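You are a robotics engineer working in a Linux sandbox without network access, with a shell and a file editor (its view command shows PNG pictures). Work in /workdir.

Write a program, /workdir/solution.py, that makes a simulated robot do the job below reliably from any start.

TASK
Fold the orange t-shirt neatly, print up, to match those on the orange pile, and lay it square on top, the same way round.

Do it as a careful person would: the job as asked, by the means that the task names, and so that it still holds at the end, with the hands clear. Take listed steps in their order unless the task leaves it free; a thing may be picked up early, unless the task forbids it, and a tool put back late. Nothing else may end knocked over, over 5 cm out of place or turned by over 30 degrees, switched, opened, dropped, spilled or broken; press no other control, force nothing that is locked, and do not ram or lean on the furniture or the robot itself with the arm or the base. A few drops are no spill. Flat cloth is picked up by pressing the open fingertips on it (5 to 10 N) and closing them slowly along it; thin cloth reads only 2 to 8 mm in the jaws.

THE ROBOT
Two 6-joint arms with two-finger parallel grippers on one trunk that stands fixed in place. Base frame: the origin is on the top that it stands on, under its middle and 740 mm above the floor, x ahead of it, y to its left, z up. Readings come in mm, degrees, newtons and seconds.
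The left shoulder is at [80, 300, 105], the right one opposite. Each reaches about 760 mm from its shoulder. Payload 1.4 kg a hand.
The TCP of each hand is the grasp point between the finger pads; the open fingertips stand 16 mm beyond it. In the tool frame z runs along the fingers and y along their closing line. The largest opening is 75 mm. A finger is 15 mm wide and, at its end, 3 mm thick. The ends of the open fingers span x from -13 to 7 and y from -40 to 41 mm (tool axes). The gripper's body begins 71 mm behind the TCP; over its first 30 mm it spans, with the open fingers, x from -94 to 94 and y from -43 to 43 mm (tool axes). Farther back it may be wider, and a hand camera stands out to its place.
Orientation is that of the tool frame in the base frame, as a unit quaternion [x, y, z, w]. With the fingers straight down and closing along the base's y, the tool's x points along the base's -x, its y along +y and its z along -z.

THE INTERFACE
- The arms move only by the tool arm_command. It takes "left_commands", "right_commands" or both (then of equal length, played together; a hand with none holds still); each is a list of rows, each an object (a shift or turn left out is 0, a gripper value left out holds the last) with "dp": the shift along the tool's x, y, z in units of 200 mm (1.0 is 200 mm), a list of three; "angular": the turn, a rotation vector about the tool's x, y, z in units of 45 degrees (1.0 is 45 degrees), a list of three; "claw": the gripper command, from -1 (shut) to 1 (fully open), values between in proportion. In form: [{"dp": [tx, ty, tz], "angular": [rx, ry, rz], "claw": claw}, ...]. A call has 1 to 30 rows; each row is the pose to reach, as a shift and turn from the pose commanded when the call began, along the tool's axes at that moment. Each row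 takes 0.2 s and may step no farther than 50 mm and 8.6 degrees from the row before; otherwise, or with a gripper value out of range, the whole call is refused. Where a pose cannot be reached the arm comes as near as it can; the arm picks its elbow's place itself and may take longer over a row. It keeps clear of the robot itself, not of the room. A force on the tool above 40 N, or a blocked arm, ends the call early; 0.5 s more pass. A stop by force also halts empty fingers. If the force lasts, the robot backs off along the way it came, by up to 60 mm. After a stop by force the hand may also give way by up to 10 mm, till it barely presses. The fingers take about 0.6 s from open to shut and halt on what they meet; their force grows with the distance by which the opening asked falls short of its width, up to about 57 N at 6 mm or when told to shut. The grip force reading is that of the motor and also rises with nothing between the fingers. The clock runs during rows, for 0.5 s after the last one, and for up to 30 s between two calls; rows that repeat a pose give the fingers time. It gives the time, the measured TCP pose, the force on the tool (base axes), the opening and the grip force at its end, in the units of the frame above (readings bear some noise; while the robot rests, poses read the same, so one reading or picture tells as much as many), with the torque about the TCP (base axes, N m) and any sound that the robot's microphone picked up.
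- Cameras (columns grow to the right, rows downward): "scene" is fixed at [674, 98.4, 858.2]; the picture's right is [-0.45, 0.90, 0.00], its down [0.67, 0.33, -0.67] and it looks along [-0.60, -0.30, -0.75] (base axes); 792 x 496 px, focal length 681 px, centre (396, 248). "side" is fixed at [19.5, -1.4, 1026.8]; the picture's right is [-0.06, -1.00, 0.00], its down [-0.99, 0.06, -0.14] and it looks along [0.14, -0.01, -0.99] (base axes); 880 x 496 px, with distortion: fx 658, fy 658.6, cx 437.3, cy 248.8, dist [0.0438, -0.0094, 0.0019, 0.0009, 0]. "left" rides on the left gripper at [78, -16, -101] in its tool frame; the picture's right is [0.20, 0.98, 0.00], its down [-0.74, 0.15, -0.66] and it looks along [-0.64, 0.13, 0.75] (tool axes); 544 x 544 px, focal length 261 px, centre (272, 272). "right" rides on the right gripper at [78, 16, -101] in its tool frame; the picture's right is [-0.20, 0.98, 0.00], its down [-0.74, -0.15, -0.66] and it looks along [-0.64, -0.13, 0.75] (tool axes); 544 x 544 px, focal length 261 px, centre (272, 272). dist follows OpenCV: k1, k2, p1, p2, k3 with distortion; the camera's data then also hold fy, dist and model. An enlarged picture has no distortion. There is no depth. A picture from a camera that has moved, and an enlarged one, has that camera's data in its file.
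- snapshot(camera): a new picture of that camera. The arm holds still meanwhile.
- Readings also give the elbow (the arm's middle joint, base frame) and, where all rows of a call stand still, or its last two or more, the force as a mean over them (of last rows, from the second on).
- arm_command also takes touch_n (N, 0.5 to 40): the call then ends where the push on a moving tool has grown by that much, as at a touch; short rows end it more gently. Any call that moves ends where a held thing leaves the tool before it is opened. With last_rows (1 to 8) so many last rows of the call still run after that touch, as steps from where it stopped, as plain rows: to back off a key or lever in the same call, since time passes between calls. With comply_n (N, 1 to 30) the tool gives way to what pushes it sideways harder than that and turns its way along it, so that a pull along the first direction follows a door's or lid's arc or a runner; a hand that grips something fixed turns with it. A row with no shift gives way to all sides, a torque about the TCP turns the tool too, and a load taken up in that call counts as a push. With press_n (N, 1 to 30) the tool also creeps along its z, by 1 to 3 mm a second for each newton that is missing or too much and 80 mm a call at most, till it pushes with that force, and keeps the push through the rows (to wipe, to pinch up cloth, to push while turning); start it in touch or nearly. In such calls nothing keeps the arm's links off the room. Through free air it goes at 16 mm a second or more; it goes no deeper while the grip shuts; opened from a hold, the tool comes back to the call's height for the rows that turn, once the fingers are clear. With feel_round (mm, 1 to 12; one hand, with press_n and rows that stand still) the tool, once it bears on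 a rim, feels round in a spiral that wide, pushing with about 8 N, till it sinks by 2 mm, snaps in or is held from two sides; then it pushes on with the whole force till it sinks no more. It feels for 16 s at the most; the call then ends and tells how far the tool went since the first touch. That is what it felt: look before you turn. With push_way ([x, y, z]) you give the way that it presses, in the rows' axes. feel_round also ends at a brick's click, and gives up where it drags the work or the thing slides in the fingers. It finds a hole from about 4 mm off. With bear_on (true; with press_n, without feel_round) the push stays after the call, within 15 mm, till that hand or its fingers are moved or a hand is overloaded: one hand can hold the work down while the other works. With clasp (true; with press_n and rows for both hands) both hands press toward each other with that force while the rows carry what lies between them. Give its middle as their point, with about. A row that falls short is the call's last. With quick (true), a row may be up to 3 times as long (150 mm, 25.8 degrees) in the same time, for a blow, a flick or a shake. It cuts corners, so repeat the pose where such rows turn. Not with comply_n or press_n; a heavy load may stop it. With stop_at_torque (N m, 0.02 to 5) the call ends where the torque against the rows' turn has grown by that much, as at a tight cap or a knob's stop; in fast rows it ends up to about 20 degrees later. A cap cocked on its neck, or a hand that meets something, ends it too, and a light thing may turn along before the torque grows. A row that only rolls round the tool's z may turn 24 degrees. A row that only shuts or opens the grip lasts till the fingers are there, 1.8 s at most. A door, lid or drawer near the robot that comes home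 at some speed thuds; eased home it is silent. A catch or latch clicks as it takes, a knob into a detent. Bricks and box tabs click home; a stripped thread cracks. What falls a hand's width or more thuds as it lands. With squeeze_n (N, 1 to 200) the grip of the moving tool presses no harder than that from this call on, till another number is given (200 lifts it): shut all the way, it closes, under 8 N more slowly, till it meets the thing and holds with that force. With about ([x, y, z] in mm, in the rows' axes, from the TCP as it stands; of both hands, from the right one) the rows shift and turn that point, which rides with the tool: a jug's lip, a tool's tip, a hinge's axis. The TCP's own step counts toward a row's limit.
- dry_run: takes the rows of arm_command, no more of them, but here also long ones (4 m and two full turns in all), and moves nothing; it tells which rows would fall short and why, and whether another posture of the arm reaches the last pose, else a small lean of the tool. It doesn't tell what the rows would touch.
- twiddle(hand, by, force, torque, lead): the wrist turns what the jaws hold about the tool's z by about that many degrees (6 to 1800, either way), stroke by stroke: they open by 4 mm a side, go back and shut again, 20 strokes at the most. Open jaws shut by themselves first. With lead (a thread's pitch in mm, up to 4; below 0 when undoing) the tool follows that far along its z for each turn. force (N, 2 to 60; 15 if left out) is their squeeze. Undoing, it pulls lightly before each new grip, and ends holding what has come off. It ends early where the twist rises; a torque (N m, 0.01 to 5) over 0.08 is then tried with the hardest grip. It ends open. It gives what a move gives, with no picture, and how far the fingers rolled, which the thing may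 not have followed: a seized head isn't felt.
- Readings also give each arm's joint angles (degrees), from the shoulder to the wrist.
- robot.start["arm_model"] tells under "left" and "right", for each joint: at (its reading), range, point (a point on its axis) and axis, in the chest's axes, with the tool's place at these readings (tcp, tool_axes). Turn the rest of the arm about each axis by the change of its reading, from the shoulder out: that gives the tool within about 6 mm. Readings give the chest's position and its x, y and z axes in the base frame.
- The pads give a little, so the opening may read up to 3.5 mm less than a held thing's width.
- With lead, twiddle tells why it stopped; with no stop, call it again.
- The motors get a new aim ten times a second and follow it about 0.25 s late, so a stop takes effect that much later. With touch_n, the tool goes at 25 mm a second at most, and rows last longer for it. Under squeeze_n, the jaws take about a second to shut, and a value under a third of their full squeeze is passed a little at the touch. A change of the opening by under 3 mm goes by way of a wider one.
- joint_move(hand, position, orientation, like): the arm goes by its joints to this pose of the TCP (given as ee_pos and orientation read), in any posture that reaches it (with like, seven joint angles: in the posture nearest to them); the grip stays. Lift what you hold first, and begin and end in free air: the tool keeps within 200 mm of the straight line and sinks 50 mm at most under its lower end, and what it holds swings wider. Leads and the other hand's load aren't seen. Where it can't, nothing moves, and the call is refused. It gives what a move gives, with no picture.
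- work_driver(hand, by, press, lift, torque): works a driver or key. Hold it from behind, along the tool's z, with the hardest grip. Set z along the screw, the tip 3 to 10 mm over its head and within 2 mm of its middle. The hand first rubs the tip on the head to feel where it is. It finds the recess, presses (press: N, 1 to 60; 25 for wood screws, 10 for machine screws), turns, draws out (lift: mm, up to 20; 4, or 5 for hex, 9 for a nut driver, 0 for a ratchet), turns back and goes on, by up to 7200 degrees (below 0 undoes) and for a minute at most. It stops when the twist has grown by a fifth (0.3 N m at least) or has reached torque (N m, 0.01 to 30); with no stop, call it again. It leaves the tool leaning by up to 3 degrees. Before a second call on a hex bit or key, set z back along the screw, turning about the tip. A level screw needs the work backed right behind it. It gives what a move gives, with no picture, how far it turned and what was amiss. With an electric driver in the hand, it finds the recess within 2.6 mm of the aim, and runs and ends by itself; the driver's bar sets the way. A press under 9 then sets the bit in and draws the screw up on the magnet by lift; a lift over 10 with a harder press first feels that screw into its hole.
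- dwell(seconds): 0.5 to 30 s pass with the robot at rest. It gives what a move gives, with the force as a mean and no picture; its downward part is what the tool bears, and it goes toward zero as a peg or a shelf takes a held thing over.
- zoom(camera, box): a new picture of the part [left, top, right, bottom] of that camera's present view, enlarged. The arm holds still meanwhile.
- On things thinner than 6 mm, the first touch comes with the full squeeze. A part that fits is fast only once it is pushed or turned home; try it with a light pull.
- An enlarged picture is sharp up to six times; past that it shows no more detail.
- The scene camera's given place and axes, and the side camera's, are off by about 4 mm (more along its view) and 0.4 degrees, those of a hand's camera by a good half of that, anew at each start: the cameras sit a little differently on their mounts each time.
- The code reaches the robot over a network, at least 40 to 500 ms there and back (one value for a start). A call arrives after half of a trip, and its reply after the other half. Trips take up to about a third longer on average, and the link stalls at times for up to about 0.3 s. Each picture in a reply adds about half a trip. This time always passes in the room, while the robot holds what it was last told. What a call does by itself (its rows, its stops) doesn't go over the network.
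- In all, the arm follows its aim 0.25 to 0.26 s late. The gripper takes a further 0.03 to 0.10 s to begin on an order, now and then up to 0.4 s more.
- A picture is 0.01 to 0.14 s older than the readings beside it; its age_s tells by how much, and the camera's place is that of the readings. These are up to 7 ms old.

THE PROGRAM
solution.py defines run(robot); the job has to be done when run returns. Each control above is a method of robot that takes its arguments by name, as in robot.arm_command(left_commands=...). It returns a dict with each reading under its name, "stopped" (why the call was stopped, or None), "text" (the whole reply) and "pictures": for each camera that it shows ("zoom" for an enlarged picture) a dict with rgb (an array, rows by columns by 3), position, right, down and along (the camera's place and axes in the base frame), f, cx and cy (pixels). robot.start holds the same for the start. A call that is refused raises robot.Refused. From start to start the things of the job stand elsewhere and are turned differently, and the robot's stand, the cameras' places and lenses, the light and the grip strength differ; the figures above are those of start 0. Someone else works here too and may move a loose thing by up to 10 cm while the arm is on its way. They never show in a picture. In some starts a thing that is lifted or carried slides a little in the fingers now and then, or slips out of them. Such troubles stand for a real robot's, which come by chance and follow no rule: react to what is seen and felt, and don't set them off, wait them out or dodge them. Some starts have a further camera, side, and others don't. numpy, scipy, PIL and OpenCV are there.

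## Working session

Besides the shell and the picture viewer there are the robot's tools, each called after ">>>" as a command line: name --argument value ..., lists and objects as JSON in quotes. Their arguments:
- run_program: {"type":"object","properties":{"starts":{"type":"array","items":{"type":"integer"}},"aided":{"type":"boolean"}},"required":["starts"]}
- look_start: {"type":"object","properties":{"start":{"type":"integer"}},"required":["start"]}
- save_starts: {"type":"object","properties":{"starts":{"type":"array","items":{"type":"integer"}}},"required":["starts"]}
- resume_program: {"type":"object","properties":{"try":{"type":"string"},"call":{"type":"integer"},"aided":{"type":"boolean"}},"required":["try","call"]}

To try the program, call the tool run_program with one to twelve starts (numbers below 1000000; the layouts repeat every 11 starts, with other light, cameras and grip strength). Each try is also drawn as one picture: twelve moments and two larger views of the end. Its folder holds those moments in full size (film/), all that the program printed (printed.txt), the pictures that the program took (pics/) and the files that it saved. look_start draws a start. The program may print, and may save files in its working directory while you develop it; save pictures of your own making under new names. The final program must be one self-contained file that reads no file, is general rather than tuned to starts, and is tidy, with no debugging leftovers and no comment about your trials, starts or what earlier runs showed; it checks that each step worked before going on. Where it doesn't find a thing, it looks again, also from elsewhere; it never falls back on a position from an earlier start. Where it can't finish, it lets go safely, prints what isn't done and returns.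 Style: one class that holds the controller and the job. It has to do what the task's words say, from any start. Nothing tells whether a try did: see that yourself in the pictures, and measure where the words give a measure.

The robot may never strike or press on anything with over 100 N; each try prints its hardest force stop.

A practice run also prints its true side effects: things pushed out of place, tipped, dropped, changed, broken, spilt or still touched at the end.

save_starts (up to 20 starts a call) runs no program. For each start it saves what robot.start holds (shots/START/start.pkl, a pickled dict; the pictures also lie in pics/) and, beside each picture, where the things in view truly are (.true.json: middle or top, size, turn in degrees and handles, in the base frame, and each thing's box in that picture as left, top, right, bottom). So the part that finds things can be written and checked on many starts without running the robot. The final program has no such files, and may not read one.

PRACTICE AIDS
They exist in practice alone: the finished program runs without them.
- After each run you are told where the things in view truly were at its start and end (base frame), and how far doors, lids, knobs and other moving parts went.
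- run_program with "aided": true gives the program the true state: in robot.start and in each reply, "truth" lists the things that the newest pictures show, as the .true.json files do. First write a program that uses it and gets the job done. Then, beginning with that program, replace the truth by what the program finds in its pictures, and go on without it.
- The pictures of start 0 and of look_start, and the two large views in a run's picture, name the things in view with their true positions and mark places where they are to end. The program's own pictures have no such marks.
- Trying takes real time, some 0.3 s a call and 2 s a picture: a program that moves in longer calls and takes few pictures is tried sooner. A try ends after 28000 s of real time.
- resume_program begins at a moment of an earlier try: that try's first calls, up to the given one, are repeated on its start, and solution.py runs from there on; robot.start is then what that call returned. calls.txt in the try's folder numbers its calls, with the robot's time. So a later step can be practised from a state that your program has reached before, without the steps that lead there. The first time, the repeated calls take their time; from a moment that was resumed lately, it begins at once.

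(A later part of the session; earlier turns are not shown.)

>>> run_program --starts '[11,12,13,14,15,16,17,18,19,20,21]' --aided true

```text
start 11: the program ran to its end; ended at 27 s after 14 calls; force stops 0; side effects: none; picture: runs/014_start11/film.png
truly, at the start (base frame, mm): orange t-shirt middle [146.0, 12.0, 30.0], its own corners (two of the hem, then the upper outer ends) [[224.0, -6.0, 2.0], [156.0, 41.0, 4.0], [154.0, 98.0, 1.0], [205.0, -75.0, 1.0]], the middle of its top edge [46.0, 32.0, 9.0], 18% lying open; folded orange t-shirt middle [205.0, 520.0, 31.0], turned 90.0 degrees; folded orange t-shirt middle [196.0, 516.0, 10.0], turned 88.0 degrees
truly, at the end (base frame, mm): orange t-shirt middle [146.0, 12.0, 30.0], its own corners (two of the hem, then the upper outer ends) [[224.0, -6.0, 2.0], [156.0, 41.0, 4.0], [154.0, 98.0, 1.0], [205.0, -75.0, 1.0]], the middle of its top edge [46.0, 32.0, 9.0], 18% lying open; folded orange t-shirt middle [196.0, 516.0, 10.0], turned 88.0 degrees; folded orange t-shirt middle [205.0, 520.0, 31.0], turned 90.0 degrees
, top)
    ~~~~~~~~~^^^^^^^^^^^^^^^^^
  File "solution.py", line 1179, in push
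    w=unit((e-b['at'])[:2]); s.robot.say('   push',int(heading(w)),int(np.linalg.norm(e-b['at'])-25),'skew',int(wrap(heading(w)-s.pile[2],90)),'lean',int(round(np.linalg.norm(b['lean'])*np.sign(b['lean']@w))),'from',s.pile); super().push(b,e,top)
                                                                                                                                                                                                                                 ~~~~~~~~~~~~^^^^^^^^^
  File "solution.py", line 1019, in push
    self.move({hand: {'at': begin['at'] + 25 * UP}})
    ~~~~~~~~~^^^^^^^^^^^^^^^^^^^^^^^^^^^^^^^^^^^^^^^
  File "solution.py", line 207, in move
    raise RuntimeError(f"a move ended early ({self.state['stopped'] or 'it fell short'})")
RuntimeError: a move ended early (it fell short)

start 12: the program ran to its end; ended at 30 s after 15 calls; force stops 1, the hardest at 40 N; side effects: club pile was pushed out of place; picture: runs/014_start12/film.png
truly, at the start (base frame, mm): orange t-shirt middle [162.0, -102.0, 30.0], its own corners (two of the hem, then the upper outer ends) [[82.0, -91.0, 2.0], [154.0, -132.0, 4.0], [160.0, -189.0, 1.0], [96.0, -20.0, 1.0]], the middle of its top edge [263.0, -115.0, 9.0], 18% lying open; folded orange t-shirt middle [112.0, -540.0, 10.0], turned -63.0 degrees; folded orange t-shirt middle [106.0, -549.0, 31.0], turned -60.0 degrees
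truly, at the end (base frame, mm): orange t-shirt middle [162.0, -102.0, 30.0], its own corners (two of the hem, then the upper outer ends) [[82.0, -91.0, 2.0], [154.0, -132.0, 4.0], [160.0, -189.0, 1.0], [96.0, -20.0, 1.0]], the middle of its top edge [263.0, -115.0, 9.0], 18% lying open; folded orange t-shirt middle [176.0, -507.0, 10.0], turned -52.0 degrees; folded orange t-shirt middle [177.0, -514.0, 31.0], turned -49.0 degrees
ion.py", line 1021, in push
    self.move({hand: {'at': begin['at'] + sag}, 'step': 15}, {hand: {'by': 36 * way}, 'step': 12},
    ~~~~~~~~~^^^^^^^^^^^^^^^^^^^^^^^^^^^^^^^^^^^^^^^^^^^^^^^^^^^^^^^^^^^^^^^^^^^^^^^^^^^^^^^^^^^^^
              {hand: {'at': end + .6 * sag + 3 * way}, 'step': 16}, {hand: {}, 'rows': 2},
              ^^^^^^^^^^^^^^^^^^^^^^^^^^^^^^^^^^^^^^^^^^^^^^^^^^^^^^^^^^^^^^^^^^^^^^^^^^^^
              {hand: {'by': 5 * UP - 30 * way}}, {hand: {'by': (top + 35) * UP}})
              ^^^^^^^^^^^^^^^^^^^^^^^^^^^^^^^^^^^^^^^^^^^^^^^^^^^^^^^^^^^^^^^^^^^
  File "solution.py", line 207, in move
    raise RuntimeError(f"a move ended early ({self.state['stopped'] or 'it fell short'})")
RuntimeError: a move ended early (stopped in row 17 (right hand): the force on the tool passed its limit at 40 N (the readings are from after the stop); the commanded pose is now the measured one)

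start 13: the program ran to its end; ended at 28 s after 15 calls; force stops 1, the hardest at 40 N; side effects: none; picture: runs/014_start13/film.png
truly, at the start (base frame, mm): orange t-shirt middle [183.0, -132.0, 30.0], its own corners (two of the hem, then the upper outer ends) [[120.0, -82.0, 2.0], [161.0, -153.0, 4.0], [137.0, -205.0, 1.0], [168.0, -28.0, 1.0]], the middle of its top edge [264.0, -194.0, 9.0], 18% lying open; folded orange t-shirt middle [134.0, -554.0, 10.0], turned -89.0 degrees; folded orange t-shirt middle [123.0, -561.0, 31.0], turned -87.0 degrees
truly, at the end (base frame, mm): orange t-shirt middle [183.0, -132.0, 30.0], its own corners (two of the hem, then the upper outer ends) [[120.0, -82.0, 2.0], [161.0, -153.0, 4.0], [137.0, -205.0, 1.0], [168.0, -28.0, 1.0]], the middle of its top edge [264.0, -194.0, 9.0], 18% lying open; folded orange t-shirt middle [123.0, -561.0, 31.0], turned -87.0 degrees; folded orange t-shirt middle [134.0, -554.0, 10.0], turned -89.0 degrees
tion.py", line 1021, in push
    self.move({hand: {'at': begin['at'] + sag}, 'step': 15}, {hand: {'by': 36 * way}, 'step': 12},
    ~~~~~~~~~^^^^^^^^^^^^^^^^^^^^^^^^^^^^^^^^^^^^^^^^^^^^^^^^^^^^^^^^^^^^^^^^^^^^^^^^^^^^^^^^^^^^^
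              {hand: {'at': end + .6 * sag + 3 * way}, 'step': 16}, {hand: {}, 'rows': 2},
              ^^^^^^^^^^^^^^^^^^^^^^^^^^^^^^^^^^^^^^^^^^^^^^^^^^^^^^^^^^^^^^^^^^^^^^^^^^^^
              {hand: {'by': 5 * UP - 30 * way}}, {hand: {'by': (top + 35) * UP}})
              ^^^^^^^^^^^^^^^^^^^^^^^^^^^^^^^^^^^^^^^^^^^^^^^^^^^^^^^^^^^^^^^^^^^
  File "solution.py", line 207, in move
    raise RuntimeError(f"a move ended early ({self.state['stopped'] or 'it fell short'})")
RuntimeError: a move ended early (stopped in row 9 (right hand): the force on the tool passed its limit at 40 N (the readings are from after the stop); the commanded pose is now the measured one)

start 14: the program ran to its end; ended at 55 s after 25 calls; force stops 1, the hardest at 40 N; side effects: club pile was pushed out of place; picture: runs/014_start14/film.png
truly, at the start (base frame, mm): orange t-shirt middle [195.0, -38.0, 30.0], its own corners (two of the hem, then the upper outer ends) [[123.0, -3.0, 2.0], [179.0, -64.0, 4.0], [167.0, -120.0, 1.0], [158.0, 60.0, 1.0]], the middle of its top edge [288.0, -81.0, 9.0], 17% lying open; folded orange t-shirt middle [202.0, -584.0, 10.0], turned -105.0 degrees; folded orange t-shirt middle [192.0, -582.0, 31.0], turned -103.0 degrees
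truly, at the end (base frame, mm): orange t-shirt middle [207.0, -104.0, 25.0], its own corners (two of the hem, then the upper outer ends) [[134.0, -62.0, 2.0], [186.0, -130.0, 3.0], [178.0, -188.0, 1.0], [176.0, 2.0, 1.0]], the middle of its top edge [304.0, -146.0, 12.0], 19% lying open; folded orange t-shirt middle [265.0, -324.0, 31.0], turned -97.0 degrees; folded orange t-shirt middle [272.0, -332.0, 10.0], turned -98.0 degrees
ion.py", line 1021, in push
    self.move({hand: {'at': begin['at'] + sag}, 'step': 15}, {hand: {'by': 36 * way}, 'step': 12},
    ~~~~~~~~~^^^^^^^^^^^^^^^^^^^^^^^^^^^^^^^^^^^^^^^^^^^^^^^^^^^^^^^^^^^^^^^^^^^^^^^^^^^^^^^^^^^^^
              {hand: {'at': end + .6 * sag + 3 * way}, 'step': 16}, {hand: {}, 'rows': 2},
              ^^^^^^^^^^^^^^^^^^^^^^^^^^^^^^^^^^^^^^^^^^^^^^^^^^^^^^^^^^^^^^^^^^^^^^^^^^^^
              {hand: {'by': 5 * UP - 30 * way}}, {hand: {'by': (top + 35) * UP}})
              ^^^^^^^^^^^^^^^^^^^^^^^^^^^^^^^^^^^^^^^^^^^^^^^^^^^^^^^^^^^^^^^^^^^
  File "solution.py", line 207, in move
    raise RuntimeError(f"a move ended early ({self.state['stopped'] or 'it fell short'})")
RuntimeError: a move ended early (stopped in row 10 (right hand): the force on the tool passed its limit at 40 N (the readings are from after the stop); the commanded pose is now the measured one)

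start 15: the program ran to its end; ended at 42 s after 24 calls; force stops 1, the hardest at 40 N; side effects: club pile was pushed out of place; club tee is still touched; picture: runs/014_start15/film.png
truly, at the start (base frame, mm): orange t-shirt middle [198.0, 67.0, 30.0], its own corners (two of the hem, then the upper outer ends) [[278.0, 77.0, 2.0], [198.0, 98.0, 4.0], [178.0, 151.0, 1.0], [282.0, 4.0, 1.0]], the middle of its top edge [97.0, 53.0, 9.0], 17% lying open; folded orange t-shirt middle [271.0, 509.0, 31.0], turned 92.0 degrees; folded orange t-shirt middle [263.0, 504.0, 10.0], turned 89.0 degrees; flash card pack middle [319.0, -685.0, 9.0], turned 97.0 degrees
truly, at the end (base frame, mm): orange t-shirt middle [198.0, 69.0, 30.0], its own corners (two of the hem, then the upper outer ends) [[278.0, 78.0, 2.0], [198.0, 99.0, 4.0], [176.0, 152.0, 1.0], [282.0, 4.0, 1.0]], the middle of its top edge [97.0, 53.0, 9.0], 18% lying open; folded orange t-shirt middle [289.0, 343.0, 10.0], turned 90.0 degrees; folded orange t-shirt middle [299.0, 344.0, 31.0], turned 92.0 degrees
ution.py", line 1021, in push
    self.move({hand: {'at': begin['at'] + sag}, 'step': 15}, {hand: {'by': 36 * way}, 'step': 12},
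    ~~~~~~~~~^^^^^^^^^^^^^^^^^^^^^^^^^^^^^^^^^^^^^^^^^^^^^^^^^^^^^^^^^^^^^^^^^^^^^^^^^^^^^^^^^^^^^
              {hand: {'at': end + .6 * sag + 3 * way}, 'step': 16}, {hand: {}, 'rows': 2},
              ^^^^^^^^^^^^^^^^^^^^^^^^^^^^^^^^^^^^^^^^^^^^^^^^^^^^^^^^^^^^^^^^^^^^^^^^^^^^
              {hand: {'by': 5 * UP - 30 * way}}, {hand: {'by': (top + 35) * UP}})
              ^^^^^^^^^^^^^^^^^^^^^^^^^^^^^^^^^^^^^^^^^^^^^^^^^^^^^^^^^^^^^^^^^^^
  File "solution.py", line 207, in move
    raise RuntimeError(f"a move ended early ({self.state['stopped'] or 'it fell short'})")
RuntimeError: a move ended early (stopped in row 9 (left hand): the force on the tool passed its limit at 40 N (the readings are from after the stop); the commanded pose is now the measured one)

start 16: the program ran to its end; ended at 34 s after 15 calls; force stops 1, the hardest at 40 N; side effects: none; picture: runs/014_start16/film.png
truly, at the start (base frame, mm): orange t-shirt middle [221.0, -67.0, 30.0], its own corners (two of the hem, then the upper outer ends) [[142.0, -79.0, 2.0], [222.0, -98.0, 4.0], [244.0, -150.0, 1.0], [135.0, -7.0, 1.0]], the middle of its top edge [322.0, -50.0, 9.0], 18% lying open; folded orange t-shirt middle [193.0, -545.0, 10.0], turned -62.0 degrees; folded orange t-shirt middle [187.0, -554.0, 31.0], turned -59.0 degrees
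truly, at the end (base frame, mm): orange t-shirt middle [221.0, -67.0, 30.0], its own corners (two of the hem, then the upper outer ends) [[142.0, -79.0, 2.0], [222.0, -98.0, 4.0], [244.0, -150.0, 1.0], [135.0, -7.0, 1.0]], the middle of its top edge [322.0, -50.0, 9.0], 18% lying open; folded orange t-shirt middle [190.0, -552.0, 31.0], turned -59.0 degrees; folded orange t-shirt middle [196.0, -543.0, 10.0], turned -62.0 degrees; yellow eraser middle [-24.0, -965.0, 15.0], turned -84.0 degrees; teal cloth middle [166.0, -1020.0, 17.0], its own corners [[150.0, -912.0, 2.0], [272.0, -1029.0, 2.0], [185.0, -1049.0, 60.0], [58.0, -994.0, 17.0]], 28% lying open
ion.py", line 1021, in push
    self.move({hand: {'at': begin['at'] + sag}, 'step': 15}, {hand: {'by': 36 * way}, 'step': 12},
    ~~~~~~~~~^^^^^^^^^^^^^^^^^^^^^^^^^^^^^^^^^^^^^^^^^^^^^^^^^^^^^^^^^^^^^^^^^^^^^^^^^^^^^^^^^^^^^
              {hand: {'at': end + .6 * sag + 3 * way}, 'step': 16}, {hand: {}, 'rows': 2},
              ^^^^^^^^^^^^^^^^^^^^^^^^^^^^^^^^^^^^^^^^^^^^^^^^^^^^^^^^^^^^^^^^^^^^^^^^^^^^
              {hand: {'by': 5 * UP - 30 * way}}, {hand: {'by': (top + 35) * UP}})
              ^^^^^^^^^^^^^^^^^^^^^^^^^^^^^^^^^^^^^^^^^^^^^^^^^^^^^^^^^^^^^^^^^^^
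  File "solution.py", line 207, in move
    raise RuntimeError(f"a move ended early ({self.state['stopped'] or 'it fell short'})")
RuntimeError: a move ended early (stopped in row 10 (right hand): the force on the tool passed its limit at 40 N (the readings are from after the stop); the commanded pose is now the measured one)

start 17: the program ran to its end; ended at 33 s after 15 calls; force stops 1, the hardest at 40 N; side effects: none; picture: runs/014_start17/film.png
truly, at the start (base frame, mm): orange t-shirt middle [213.0, -55.0, 30.0], its own corners (two of the hem, then the upper outer ends) [[132.0, -50.0, 2.0], [207.0, -85.0, 4.0], [218.0, -141.0, 1.0], [141.0, 22.0, 1.0]], the middle of its top edge [315.0, -59.0, 9.0], 18% lying open; folded orange t-shirt middle [217.0, -523.0, 10.0], turned -77.0 degrees; folded orange t-shirt middle [207.0, -536.0, 31.0], turned -74.0 degrees
truly, at the end (base frame, mm): orange t-shirt middle [213.0, -55.0, 30.0], its own corners (two of the hem, then the upper outer ends) [[132.0, -50.0, 2.0], [207.0, -85.0, 4.0], [218.0, -141.0, 1.0], [141.0, 22.0, 1.0]], the middle of its top edge [315.0, -59.0, 9.0], 18% lying open; folded orange t-shirt middle [207.0, -536.0, 31.0], turned -74.0 degrees; folded orange t-shirt middle [217.0, -523.0, 10.0], turned -77.0 degrees; yellow eraser middle [-24.0, -965.0, 15.0], turned -84.0 degrees; teal cloth middle [166.0, -1020.0, 17.0], its own corners [[150.0, -912.0, 2.0], [272.0, -1029.0, 2.0], [185.0, -1049.0, 60.0], [58.0, -994.0, 17.0]], 28% lying open
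tion.py", line 1021, in push
    self.move({hand: {'at': begin['at'] + sag}, 'step': 15}, {hand: {'by': 36 * way}, 'step': 12},
    ~~~~~~~~~^^^^^^^^^^^^^^^^^^^^^^^^^^^^^^^^^^^^^^^^^^^^^^^^^^^^^^^^^^^^^^^^^^^^^^^^^^^^^^^^^^^^^
              {hand: {'at': end + .6 * sag + 3 * way}, 'step': 16}, {hand: {}, 'rows': 2},
              ^^^^^^^^^^^^^^^^^^^^^^^^^^^^^^^^^^^^^^^^^^^^^^^^^^^^^^^^^^^^^^^^^^^^^^^^^^^^
              {hand: {'by': 5 * UP - 30 * way}}, {hand: {'by': (top + 35) * UP}})
              ^^^^^^^^^^^^^^^^^^^^^^^^^^^^^^^^^^^^^^^^^^^^^^^^^^^^^^^^^^^^^^^^^^^
  File "solution.py", line 207, in move
    raise RuntimeError(f"a move ended early ({self.state['stopped'] or 'it fell short'})")
RuntimeError: a move ended early (stopped in row 8 (right hand): the force on the tool passed its limit at 40 N (the readings are from after the stop); the commanded pose is now the measured one)

start 18: the program ran to its end; ended at 91 s after 41 calls; force stops 0; side effects: club tee is still touched; picture: runs/014_start18/film.png
truly, at the start (base frame, mm): orange t-shirt middle [207.0, -116.0, 30.0], its own corners (two of the hem, then the upper outer ends) [[134.0, -82.0, 2.0], [191.0, -142.0, 4.0], [180.0, -198.0, 1.0], [169.0, -19.0, 1.0]], the middle of its top edge [301.0, -158.0, 9.0], 18% lying open; folded orange t-shirt middle [248.0, -518.0, 10.0], turned -93.0 degrees; folded orange t-shirt middle [240.0, -520.0, 31.0], turned -91.0 degrees
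truly, at the end (base frame, mm): orange t-shirt middle [183.0, -331.0, 23.0], its own corners (two of the hem, then the upper outer ends) [[119.0, -271.0, 2.0], [160.0, -366.0, 3.0], [154.0, -417.0, 1.0], [182.0, -202.0, 1.0]], the middle of its top edge [284.0, -367.0, 16.0], 21% lying open; folded orange t-shirt middle [235.0, -526.0, 31.0], turned -91.0 degrees; folded orange t-shirt middle [239.0, -531.0, 10.0], turned -95.0 degrees
le "solution.py", line 1201, in run
    try: Dev(Spy(robot)).run()
         ~~~~~~~~~~~~~~~~~~~^^
  File "solution.py", line 1112, in run
    self.job()
    ~~~~~~~~^^
  File "solution.py", line 1198, in job
    s.fetch_pile(lie,np.array([[-105,105.]])); s.closeup('staged',s.pile,200,40); s.slide_pile(s.home,PACKET_TOP-31,18)
                                                                                  ~~~~~~~~~~~~^^^^^^^^^^^^^^^^^^^^^^^^^
  File "solution.py", line 1030, in slide_pile
    for begin, end, pose in self.route(goal):
                            ~~~~~~~~~~^^^^^^
  File "solution.py", line 1181, in route
    s.robot.say('   route',goal); return super().route(goal)
                                         ~~~~~~~~~~~~~^^^^^^
  File "solution.py", line 1011, in route
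    raise RuntimeError('there is no way to slide the pile')
RuntimeError: there is no way to slide the pile

start 19: the program ran to its end; ended at 29 s after 15 calls; force stops 1, the hardest at 40 N; side effects: none; picture: runs/014_start19/film.png
truly, at the start (base frame, mm): orange t-shirt middle [135.0, -49.0, 30.0], its own corners (two of the hem, then the upper outer ends) [[72.0, 1.0, 2.0], [113.0, -70.0, 4.0], [89.0, -122.0, 1.0], [120.0, 55.0, 1.0]], the middle of its top edge [216.0, -111.0, 9.0], 18% lying open; folded orange t-shirt middle [186.0, -492.0, 10.0], turned -76.0 degrees; folded orange t-shirt middle [176.0, -505.0, 31.0], turned -73.0 degrees
truly, at the end (base frame, mm): orange t-shirt middle [135.0, -49.0, 30.0], its own corners (two of the hem, then the upper outer ends) [[72.0, 1.0, 2.0], [113.0, -70.0, 4.0], [89.0, -122.0, 1.0], [120.0, 55.0, 1.0]], the middle of its top edge [216.0, -111.0, 9.0], 18% lying open; folded orange t-shirt middle [176.0, -505.0, 31.0], turned -73.0 degrees; folded orange t-shirt middle [186.0, -492.0, 10.0], turned -76.0 degrees; yellow eraser middle [-24.0, -965.0, 15.0], turned -84.0 degrees
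tion.py", line 1021, in push
    self.move({hand: {'at': begin['at'] + sag}, 'step': 15}, {hand: {'by': 36 * way}, 'step': 12},
    ~~~~~~~~~^^^^^^^^^^^^^^^^^^^^^^^^^^^^^^^^^^^^^^^^^^^^^^^^^^^^^^^^^^^^^^^^^^^^^^^^^^^^^^^^^^^^^
              {hand: {'at': end + .6 * sag + 3 * way}, 'step': 16}, {hand: {}, 'rows': 2},
              ^^^^^^^^^^^^^^^^^^^^^^^^^^^^^^^^^^^^^^^^^^^^^^^^^^^^^^^^^^^^^^^^^^^^^^^^^^^^
              {hand: {'by': 5 * UP - 30 * way}}, {hand: {'by': (top + 35) * UP}})
              ^^^^^^^^^^^^^^^^^^^^^^^^^^^^^^^^^^^^^^^^^^^^^^^^^^^^^^^^^^^^^^^^^^^
  File "solution.py", line 207, in move
    raise RuntimeError(f"a move ended early ({self.state['stopped'] or 'it fell short'})")
RuntimeError: a move ended early (stopped in row 8 (right hand): the force on the tool passed its limit at 40 N (the readings are from after the stop); the commanded pose is now the measured one)

start 20: the program ran to its end; ended at 28 s after 15 calls; force stops 1, the hardest at 40 N; side effects: none; picture: runs/014_start20/film.png
truly, at the start (base frame, mm): orange t-shirt middle [231.0, -126.0, 30.0], its own corners (two of the hem, then the upper outer ends) [[152.0, -138.0, 2.0], [232.0, -157.0, 4.0], [254.0, -209.0, 1.0], [145.0, -66.0, 1.0]], the middle of its top edge [332.0, -109.0, 9.0], 18% lying open; folded orange t-shirt middle [121.0, -565.0, 10.0], turned -113.0 degrees; folded orange t-shirt middle [111.0, -567.0, 31.0], turned -110.0 degrees
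truly, at the end (base frame, mm): orange t-shirt middle [231.0, -126.0, 30.0], its own corners (two of the hem, then the upper outer ends) [[152.0, -138.0, 2.0], [232.0, -157.0, 4.0], [254.0, -209.0, 1.0], [145.0, -66.0, 1.0]], the middle of its top edge [332.0, -109.0, 9.0], 18% lying open; folded orange t-shirt middle [111.0, -567.0, 31.0], turned -110.0 degrees; folded orange t-shirt middle [121.0, -565.0, 10.0], turned -113.0 degrees
tion.py", line 1021, in push
    self.move({hand: {'at': begin['at'] + sag}, 'step': 15}, {hand: {'by': 36 * way}, 'step': 12},
    ~~~~~~~~~^^^^^^^^^^^^^^^^^^^^^^^^^^^^^^^^^^^^^^^^^^^^^^^^^^^^^^^^^^^^^^^^^^^^^^^^^^^^^^^^^^^^^
              {hand: {'at': end + .6 * sag + 3 * way}, 'step': 16}, {hand: {}, 'rows': 2},
              ^^^^^^^^^^^^^^^^^^^^^^^^^^^^^^^^^^^^^^^^^^^^^^^^^^^^^^^^^^^^^^^^^^^^^^^^^^^^
              {hand: {'by': 5 * UP - 30 * way}}, {hand: {'by': (top + 35) * UP}})
              ^^^^^^^^^^^^^^^^^^^^^^^^^^^^^^^^^^^^^^^^^^^^^^^^^^^^^^^^^^^^^^^^^^^
  File "solution.py", line 207, in move
    raise RuntimeError(f"a move ended early ({self.state['stopped'] or 'it fell short'})")
RuntimeError: a move ended early (stopped in row 8 (right hand): the force on the tool passed its limit at 40 N (the readings are from after the stop); the commanded pose is now the measured one)

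start 21: the program ran to its end; ended at 28 s after 15 calls; force stops 1, the hardest at 40 N; side effects: none; picture: runs/014_start21/film.png
truly, at the start (base frame, mm): orange t-shirt middle [189.0, -148.0, 30.0], its own corners (two of the hem, then the upper outer ends) [[115.0, -117.0, 2.0], [174.0, -175.0, 4.0], [165.0, -232.0, 1.0], [147.0, -52.0, 1.0]], the middle of its top edge [284.0, -187.0, 9.0], 18% lying open; folded orange t-shirt middle [186.0, -527.0, 10.0], turned -62.0 degrees; folded orange t-shirt middle [180.0, -536.0, 31.0], turned -60.0 degrees
truly, at the end (base frame, mm): orange t-shirt middle [189.0, -148.0, 30.0], its own corners (two of the hem, then the upper outer ends) [[115.0, -117.0, 2.0], [174.0, -175.0, 4.0], [165.0, -232.0, 1.0], [147.0, -52.0, 1.0]], the middle of its top edge [284.0, -187.0, 9.0], 18% lying open; folded orange t-shirt middle [183.0, -534.0, 31.0], turned -60.0 degrees; folded orange t-shirt middle [189.0, -525.0, 10.0], turned -62.0 degrees; yellow eraser middle [-24.0, -965.0, 15.0], turned -84.0 degrees; teal cloth middle [166.0, -1020.0, 17.0], its own corners [[150.0, -912.0, 2.0], [272.0, -1029.0, 2.0], [185.0, -1049.0, 60.0], [58.0, -994.0, 17.0]], 28% lying open
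tion.py", line 1021, in push
    self.move({hand: {'at': begin['at'] + sag}, 'step': 15}, {hand: {'by': 36 * way}, 'step': 12},
    ~~~~~~~~~^^^^^^^^^^^^^^^^^^^^^^^^^^^^^^^^^^^^^^^^^^^^^^^^^^^^^^^^^^^^^^^^^^^^^^^^^^^^^^^^^^^^^
              {hand: {'at': end + .6 * sag + 3 * way}, 'step': 16}, {hand: {}, 'rows': 2},
              ^^^^^^^^^^^^^^^^^^^^^^^^^^^^^^^^^^^^^^^^^^^^^^^^^^^^^^^^^^^^^^^^^^^^^^^^^^^^
              {hand: {'by': 5 * UP - 30 * way}}, {hand: {'by': (top + 35) * UP}})
              ^^^^^^^^^^^^^^^^^^^^^^^^^^^^^^^^^^^^^^^^^^^^^^^^^^^^^^^^^^^^^^^^^^^
  File "solution.py", line 207, in move
    raise RuntimeError(f"a move ended early ({self.state['stopped'] or 'it fell short'})")
RuntimeError: a move ended early (stopped in row 9 (right hand): the force on the tool passed its limit at 40 N (the readings are from after the stop); the commanded pose is now the measured one)
```

```bash
cd /workdir; for s in 11 12 13 14 15 16 17 18 19 20 21; do echo == $s; grep -v "swing\|run/move" runs/014_start$s/log.txt | cut -c1-250; done
```

```text
== 11
#1 run/run 7 t=2/2 l[325, 342, 356] F[0, -1, -2] w45.0 r[325, -346, 359] F[0, 2, -2] w45.0 
   read [193.0, 520.0, 180.0] 41640 slabs [[196, 516, 178], [205, 520, -180]]
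edge 448.0 inf [193.2, 520.3, 180.0] 1 -1
   read [198.0, 521.0, 182.0] 44308 slabs [[196, 516, 178], [205, 520, -180]]
   located [201.9, 511.2, 182.1] slabs [[196, 516, 178], [205, 520, -180]]
   route [298.0, 340.0, 182.1]
   push 27 92 skew 25 lean 20 from [201.9, 511.2, 182.1]
#14 push/push 2 t=27/22 l[48, 434, 81] F[0, 0, 2] w75.0 ["left hand out of reach, approached as far as the arm can: row 2 (row 2: the arm would meet the robot's body; short by 28.0 mm and 0.0 degrees)"]
== 12
#1 run/run 7 t=2/1 l[322, 345, 358] F[0, -1, -4] w45.0 r[324, -343, 357] F[0, 1, -3] w45.0 
   read [114.0, -535.0, 31.0] 39736 slabs [[112, -540, 27], [106, -549, 30]]
edge 556.0 556.0 [113.8, -534.7, 31.0] -1 -1
   read [111.0, -530.0, 33.0] 41104 slabs [[112, -540, 27], [106, -549, 30]]
   located [101.0, -532.3, 32.8] slabs [[112, -540, 27], [106, -549, 30]]
   route [324.3, -380.0, 32.8]
   push 20 267 skew -12 lean 20 from [101.0, -532.3, 32.8]
#14 push/push 2 t=26/19 r[-51, -587, 58] F[0, 0, 1] w75.0 
#15 push/push 28 t=30/23 r[70, -568, 23] F[2, 3, 0] w75.0 ['stopped in row 17 (right hand): the force on the tool passed its limit at 40 N (the readings are from after the stop); the commanded pose is now the measured one']
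== 13
#1 run/run 7 t=2/1 l[324, 343, 358] F[0, -1, -3] w45.1 r[325, -342, 359] F[0, 1, -3] w45.1 
   read [138.0, -545.0, 2.0] 40328 slabs [[134, -554, 1], [123, -561, 3]]
edge 600.0 600.0 [137.8, -544.6, 1.6] -1 -1
   read [141.0, -548.0, 2.0] 42048 slabs [[134, -554, 1], [123, -561, 3]]
   located [130.0, -548.1, 2.2] slabs [[134, -554, 1], [123, -561, 3]]
   route [299.8, -335.0, 2.2]
   push 7 167 skew 5 lean 20 from [130.0, -548.1, 2.2]
#14 push/push 2 t=26/22 r[-27, -566, 56] F[0, 0, 1] w75.0 
#15 push/push 21 t=28/23 r[-6, -568, 23] F[2, 2, 0] w75.0 ['stopped in row 9 (right hand): the force on the tool passed its limit at 40 N (the readings are from after the stop); the commanded pose is now the measured one']
== 14
#1 run/run 7 t=2/1 l[323, 341, 356] F[0, -1, 0] w45.0 r[326, -342, 358] F[0, 1, -2] w45.0 
   read [194.0, -594.0, -14.0] 45144 slabs [[202, -584, -15], [192, -582, -13]]
edge 602.0 602.0 [194.0, -594.1, -14.0] -1 -1
   read [200.0, -596.0, -14.0] 45616 slabs [[202, -584, -15], [192, -582, -13]]
   located [196.3, -586.1, -13.7] slabs [[202, -584, -15], [192, -582, -13]]
   route [298.0, -315.0, -13.7]
   push 69 289 skew -6 lean 5 from [196.3, -586.1, -13.7]
#14 push/push 2 t=25/19 r[146, -718, 51] F[-1, 9, -3] w75.0 
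#15 push/push 28 t=31/24 r[253, -456, 95] F[1, 0, -1] w75.0 
   read [278.0, -304.0, -8.0] 43252 slabs [[270, -317, -8], [264, -310, -7]]
   located [264.3, -297.0, -7.6] slabs [[270, -317, -8], [264, -310, -7]]
   route [298.0, -315.0, -13.7]
   push -81 68 skew 15 lean 20 from [264.3, -297.0, -7.6]
#21 push/push 2 t=42/32 r[240, -146, 58] F[0, 0, 1] w75.0 
#22 push/push 15 t=45/54 r[259, -205, 90] F[0, 0, -2] w75.0 
   push 64 55 skew -11 lean 20 from [274.3, -365.0, -13.7]
#24 push/push 2 t=52/63 r[208, -495, 56] F[0, 0, 1] w75.0 
#25 push/push 14 t=55/65 r[234, -451, 20] F[-2, 3, 0] w75.0 ['stopped in row 10 (right hand): the force on the tool passed its limit at 40 N (the readings are from after the stop); the commanded pose is now the measured one']
== 15
#1 run/run 7 t=2/1 l[326, 342, 359] F[0, -2, -4] w45.1 r[319, -341, 356] F[0, 1, -3] w45.1 
   read [258.0, 509.0, -180.0] 33224 slabs [[263, 504, 179], [271, 509, -178]]
edge 502.0 inf [258.0, 509.0, -180.0] 1 -1
   read [269.0, 502.0, -178.0] 42752 slabs [[263, 504, 179], [271, 509, -178]]
   located [268.1, 498.5, -177.7] slabs [[263, 504, 179], [271, 509, -178]]
   route [298.0, 335.0, -177.7]
   push -79 166 skew 8 lean 10 from [268.1, 498.5, -177.7]
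#14 push/push 2 t=24/19 l[239, 634, 52] F[-2, -3, 0] w75.0 
#15 push/push 20 t=29/23 l[277, 485, 92] F[1, 0, -1] w75.0 
   read [291.0, 334.0, -177.0] 41540 slabs [[289, 343, -180], [299, 344, -178]]
   located [294.8, 336.4, -177.1] slabs [[289, 343, -180], [299, 344, -178]]
   route [268.1, 498.5, -177.7]
   push 99 164 skew 6 lean 20 from [294.8, 336.4, -177.1]
#23 push/push 2 t=40/33 l[313, 192, 56] F[1, 0, 1] w75.0 
#24 push/push 21 t=42/39 l[314, 216, 20] F[-1, 3, 0] w75.0 ['stopped in row 9 (left hand): the force on the tool passed its limit at 40 N (the readings are from after the stop); the commanded pose is now the measured one']
== 16
#1 run/run 7 t=2/1 l[324, 346, 360] F[0, 0, -3] w45.0 r[325, -347, 358] F[0, 1, -4] w45.0 
   read [192.0, -540.0, 30.0] 42524 slabs [[193, -545, 28], [187, -554, 31]]
edge 602.0 602.0 [191.9, -540.3, 30.3] -1 -1
   read [193.0, -542.0, 30.0] 41880 slabs [[193, -545, 28], [187, -554, 31]]
   located [186.9, -543.8, 30.4] slabs [[193, -545, 28], [187, -554, 31]]
   route [322.3, -375.0, 30.4]
   push 51 216 skew 20 lean 20 from [186.9, -543.8, 30.4]
#14 push/push 2 t=31/23 r[80, -671, 59] F[0, 0, 1] w75.0 
#15 push/push 25 t=34/25 r[102, -644, 28] F[2, 7, -1] w75.0 ['stopped in row 10 (right hand): the force on the tool passed its limit at 40 N (the readings are from after the stop); the commanded pose is now the measured one']
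== 17
#1 run/run 7 t=2/1 l[324, 344, 357] F[0, 0, -2] w45.0 r[322, -340, 355] F[-2, 1, -4] w45.0 
   read [191.0, -551.0, 18.0] 43032 slabs [[217, -523, 13], [207, -536, 16]]
edge 602.0 602.0 [191.0, -551.1, 18.4] -1 -1
   read [180.0, -553.0, 18.0] 43020 slabs [[217, -523, 13], [207, -536, 16]]
   located [188.0, -540.5, 18.4] slabs [[217, -523, 13], [207, -536, 16]]
   route [312.7, -365.0, 18.4]
   push 26 158 skew 7 lean 20 from [188.0, -540.5, 18.4]
#14 push/push 2 t=30/22 r[42, -606, 56] F[0, 0, 1] w75.0 
#15 push/push 21 t=33/23 r[59, -601, 20] F[2, 2, 0] w75.0 ['stopped in row 8 (right hand): the force on the tool passed its limit at 40 N (the readings are from after the stop); the commanded pose is now the measured one']
== 18
#1 run/run 7 t=2/1 l[326, 341, 356] F[-1, -1, -2] w45.1 r[320, -343, 356] F[-2, 1, -3] w45.1 
   read [218.0, -548.0, -2.0] 42868 slabs [[248, -518, -3], [240, -520, -1]]
edge 596.0 596.0 [217.6, -547.6, -1.7] -1 -1
   read [213.0, -551.0, -3.0] 43928 slabs [[248, -518, -3], [240, -520, -1]]
   located [228.4, -540.2, -2.7] slabs [[248, -518, -3], [240, -520, -1]]
   route [298.0, -325.0, -2.7]
   push 72 226 skew -15 lean 10 from [228.4, -540.2, -2.7]
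#14 push/push 2 t=26/22 r[184, -681, 53] F[0, 4, 0] w75.0 
#15 push/push 24 t=32/30 r[259, -475, 93] F[0, 0, 0] w75.0 
   read [272.0, -337.0, 6.0] 48684 slabs [[277, -314, 3], [269, -318, 6]]
   located [270.9, -322.4, 5.6] slabs [[277, -314, 3], [269, -318, 6]]
   route [298.0, -325.0, -2.7]
   push -79 53 skew 5 lean 20 from [270.9, -322.4, 5.6]
#21 push/push 2 t=43/39 r[239, -178, 58] F[0, 0, 2] w75.0 
#22 push/push 14 t=47/64 r[260, -224, 92] F[0, -1, -1] w75.0 
   push 71 52 skew -16 lean 20 from [280.9, -375.0, -2.7]
#24 push/push 2 t=54/72 r[230, -515, 57] F[0, 0, 2] w75.0 
#25 push/push 14 t=57/83 r[256, -475, 90] F[0, 0, -1] w75.0 
   read [283.0, -339.0, 5.0] 52452 slabs [[288, -320, 3], [281, -320, 5]]
   located [283.2, -323.2, 5.0] slabs [[288, -320, 3], [281, -320, 5]]
   route [228.4, -540.2, -2.7]
   push -104 223 skew -19 lean 20 from [283.2, -323.2, 5.0]
#33 push/push 2 t=70/93 r[313, -181, 57] F[0, 0, 1] w75.0 
#34 push/push 25 t=76/130 r[272, -396, 95] F[0, 0, 0] w75.0 
   read [136.0, -479.0, 90.0] 62220 slabs [[239, -531, -5], [235, -526, -1]]
   read [133.0, -477.0, 94.0] 68196 slabs [[239, -531, -5], [235, -526, -1]]
   located [146.0, -468.4, 94.5] slabs [[239, -531, -5], [235, -526, -1]]
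   route [228.4, -540.2, -2.7]
== 19
#1 run/run 7 t=2/7 l[324, 342, 356] F[0, -2, -3] w45.0 r[325, -344, 359] F[0, 1, -2] w45.0 
   read [164.0, -504.0, 19.0] 39612 slabs [[186, -492, 14], [176, -505, 17]]
edge 610.0 610.0 [163.8, -504.4, 19.2] -1 -1
   read [157.0, -501.0, 21.0] 35368 slabs [[186, -492, 14], [176, -505, 17]]
   located [159.4, -502.9, 20.6] slabs [[186, -492, 14], [176, -505, 17]]
   route [314.4, -370.0, 20.6]
   push 14 183 skew -6 lean 20 from [159.4, -502.9, 20.6]
#14 push/push 2 t=26/89 r[4, -538, 56] F[0, 0, 0] w75.0 
#15 push/push 21 t=28/95 r[37, -536, 21] F[3, 3, 0] w75.0 ['stopped in row 8 (right hand): the force on the tool passed its limit at 40 N (the readings are from after the stop); the commanded pose is now the measured one']
== 20
#1 run/run 7 t=2/1 l[324, 343, 357] F[0, -1, -5] w45.0 r[323, -345, 357] F[0, 1, -4] w45.0 
   read [136.0, -550.0, -20.0] 39896 slabs [[121, -565, -23], [111, -567, -20]]
edge 594.0 594.0 [136.4, -550.4, -19.9] -1 -1
   read [136.0, -555.0, -20.0] 41628 slabs [[121, -565, -23], [111, -567, -20]]
   located [127.8, -554.1, -19.9] slabs [[121, -565, -23], [111, -567, -20]]
   route [298.0, -330.0, -19.9]
   push -20 74 skew 0 lean 20 from [127.8, -554.1, -19.9]
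#14 push/push 2 t=26/21 r[-20, -493, 55] F[1, 0, 2] w75.0 
#15 push/push 15 t=28/22 r[0, -512, 24] F[3, 0, 0] w75.0 ['stopped in row 8 (right hand): the force on the tool passed its limit at 40 N (the readings are from after the stop); the commanded pose is now the measured one']
== 21
#1 run/run 7 t=2/1 l[326, 344, 358] F[0, -1, -2] w45.0 r[322, -342, 356] F[-1, 0, -2] w45.0 
   read [169.0, -560.0, 29.0] 46004 slabs [[186, -527, 28], [180, -536, 30]]
edge 596.0 596.0 [168.6, -559.9, 29.4] -1 -1
   read [165.0, -561.0, 31.0] 44852 slabs [[186, -527, 28], [180, -536, 30]]
   located [170.7, -550.1, 31.0] slabs [[186, -527, 28], [180, -536, 30]]
   route [322.8, -375.0, 31.0]
   push 49 231 skew 18 lean 20 from [170.7, -550.1, 31.0]
#14 push/push 2 t=25/18 r[60, -672, 57] F[0, 1, 1] w75.0 
#15 push/push 25 t=28/20 r[79, -652, 27] F[1, 7, 0] w75.0 ['stopped in row 9 (right hand): the force on the tool passed its limit at 40 N (the readings are from after the stop); the commanded pose is now the measured one']
```

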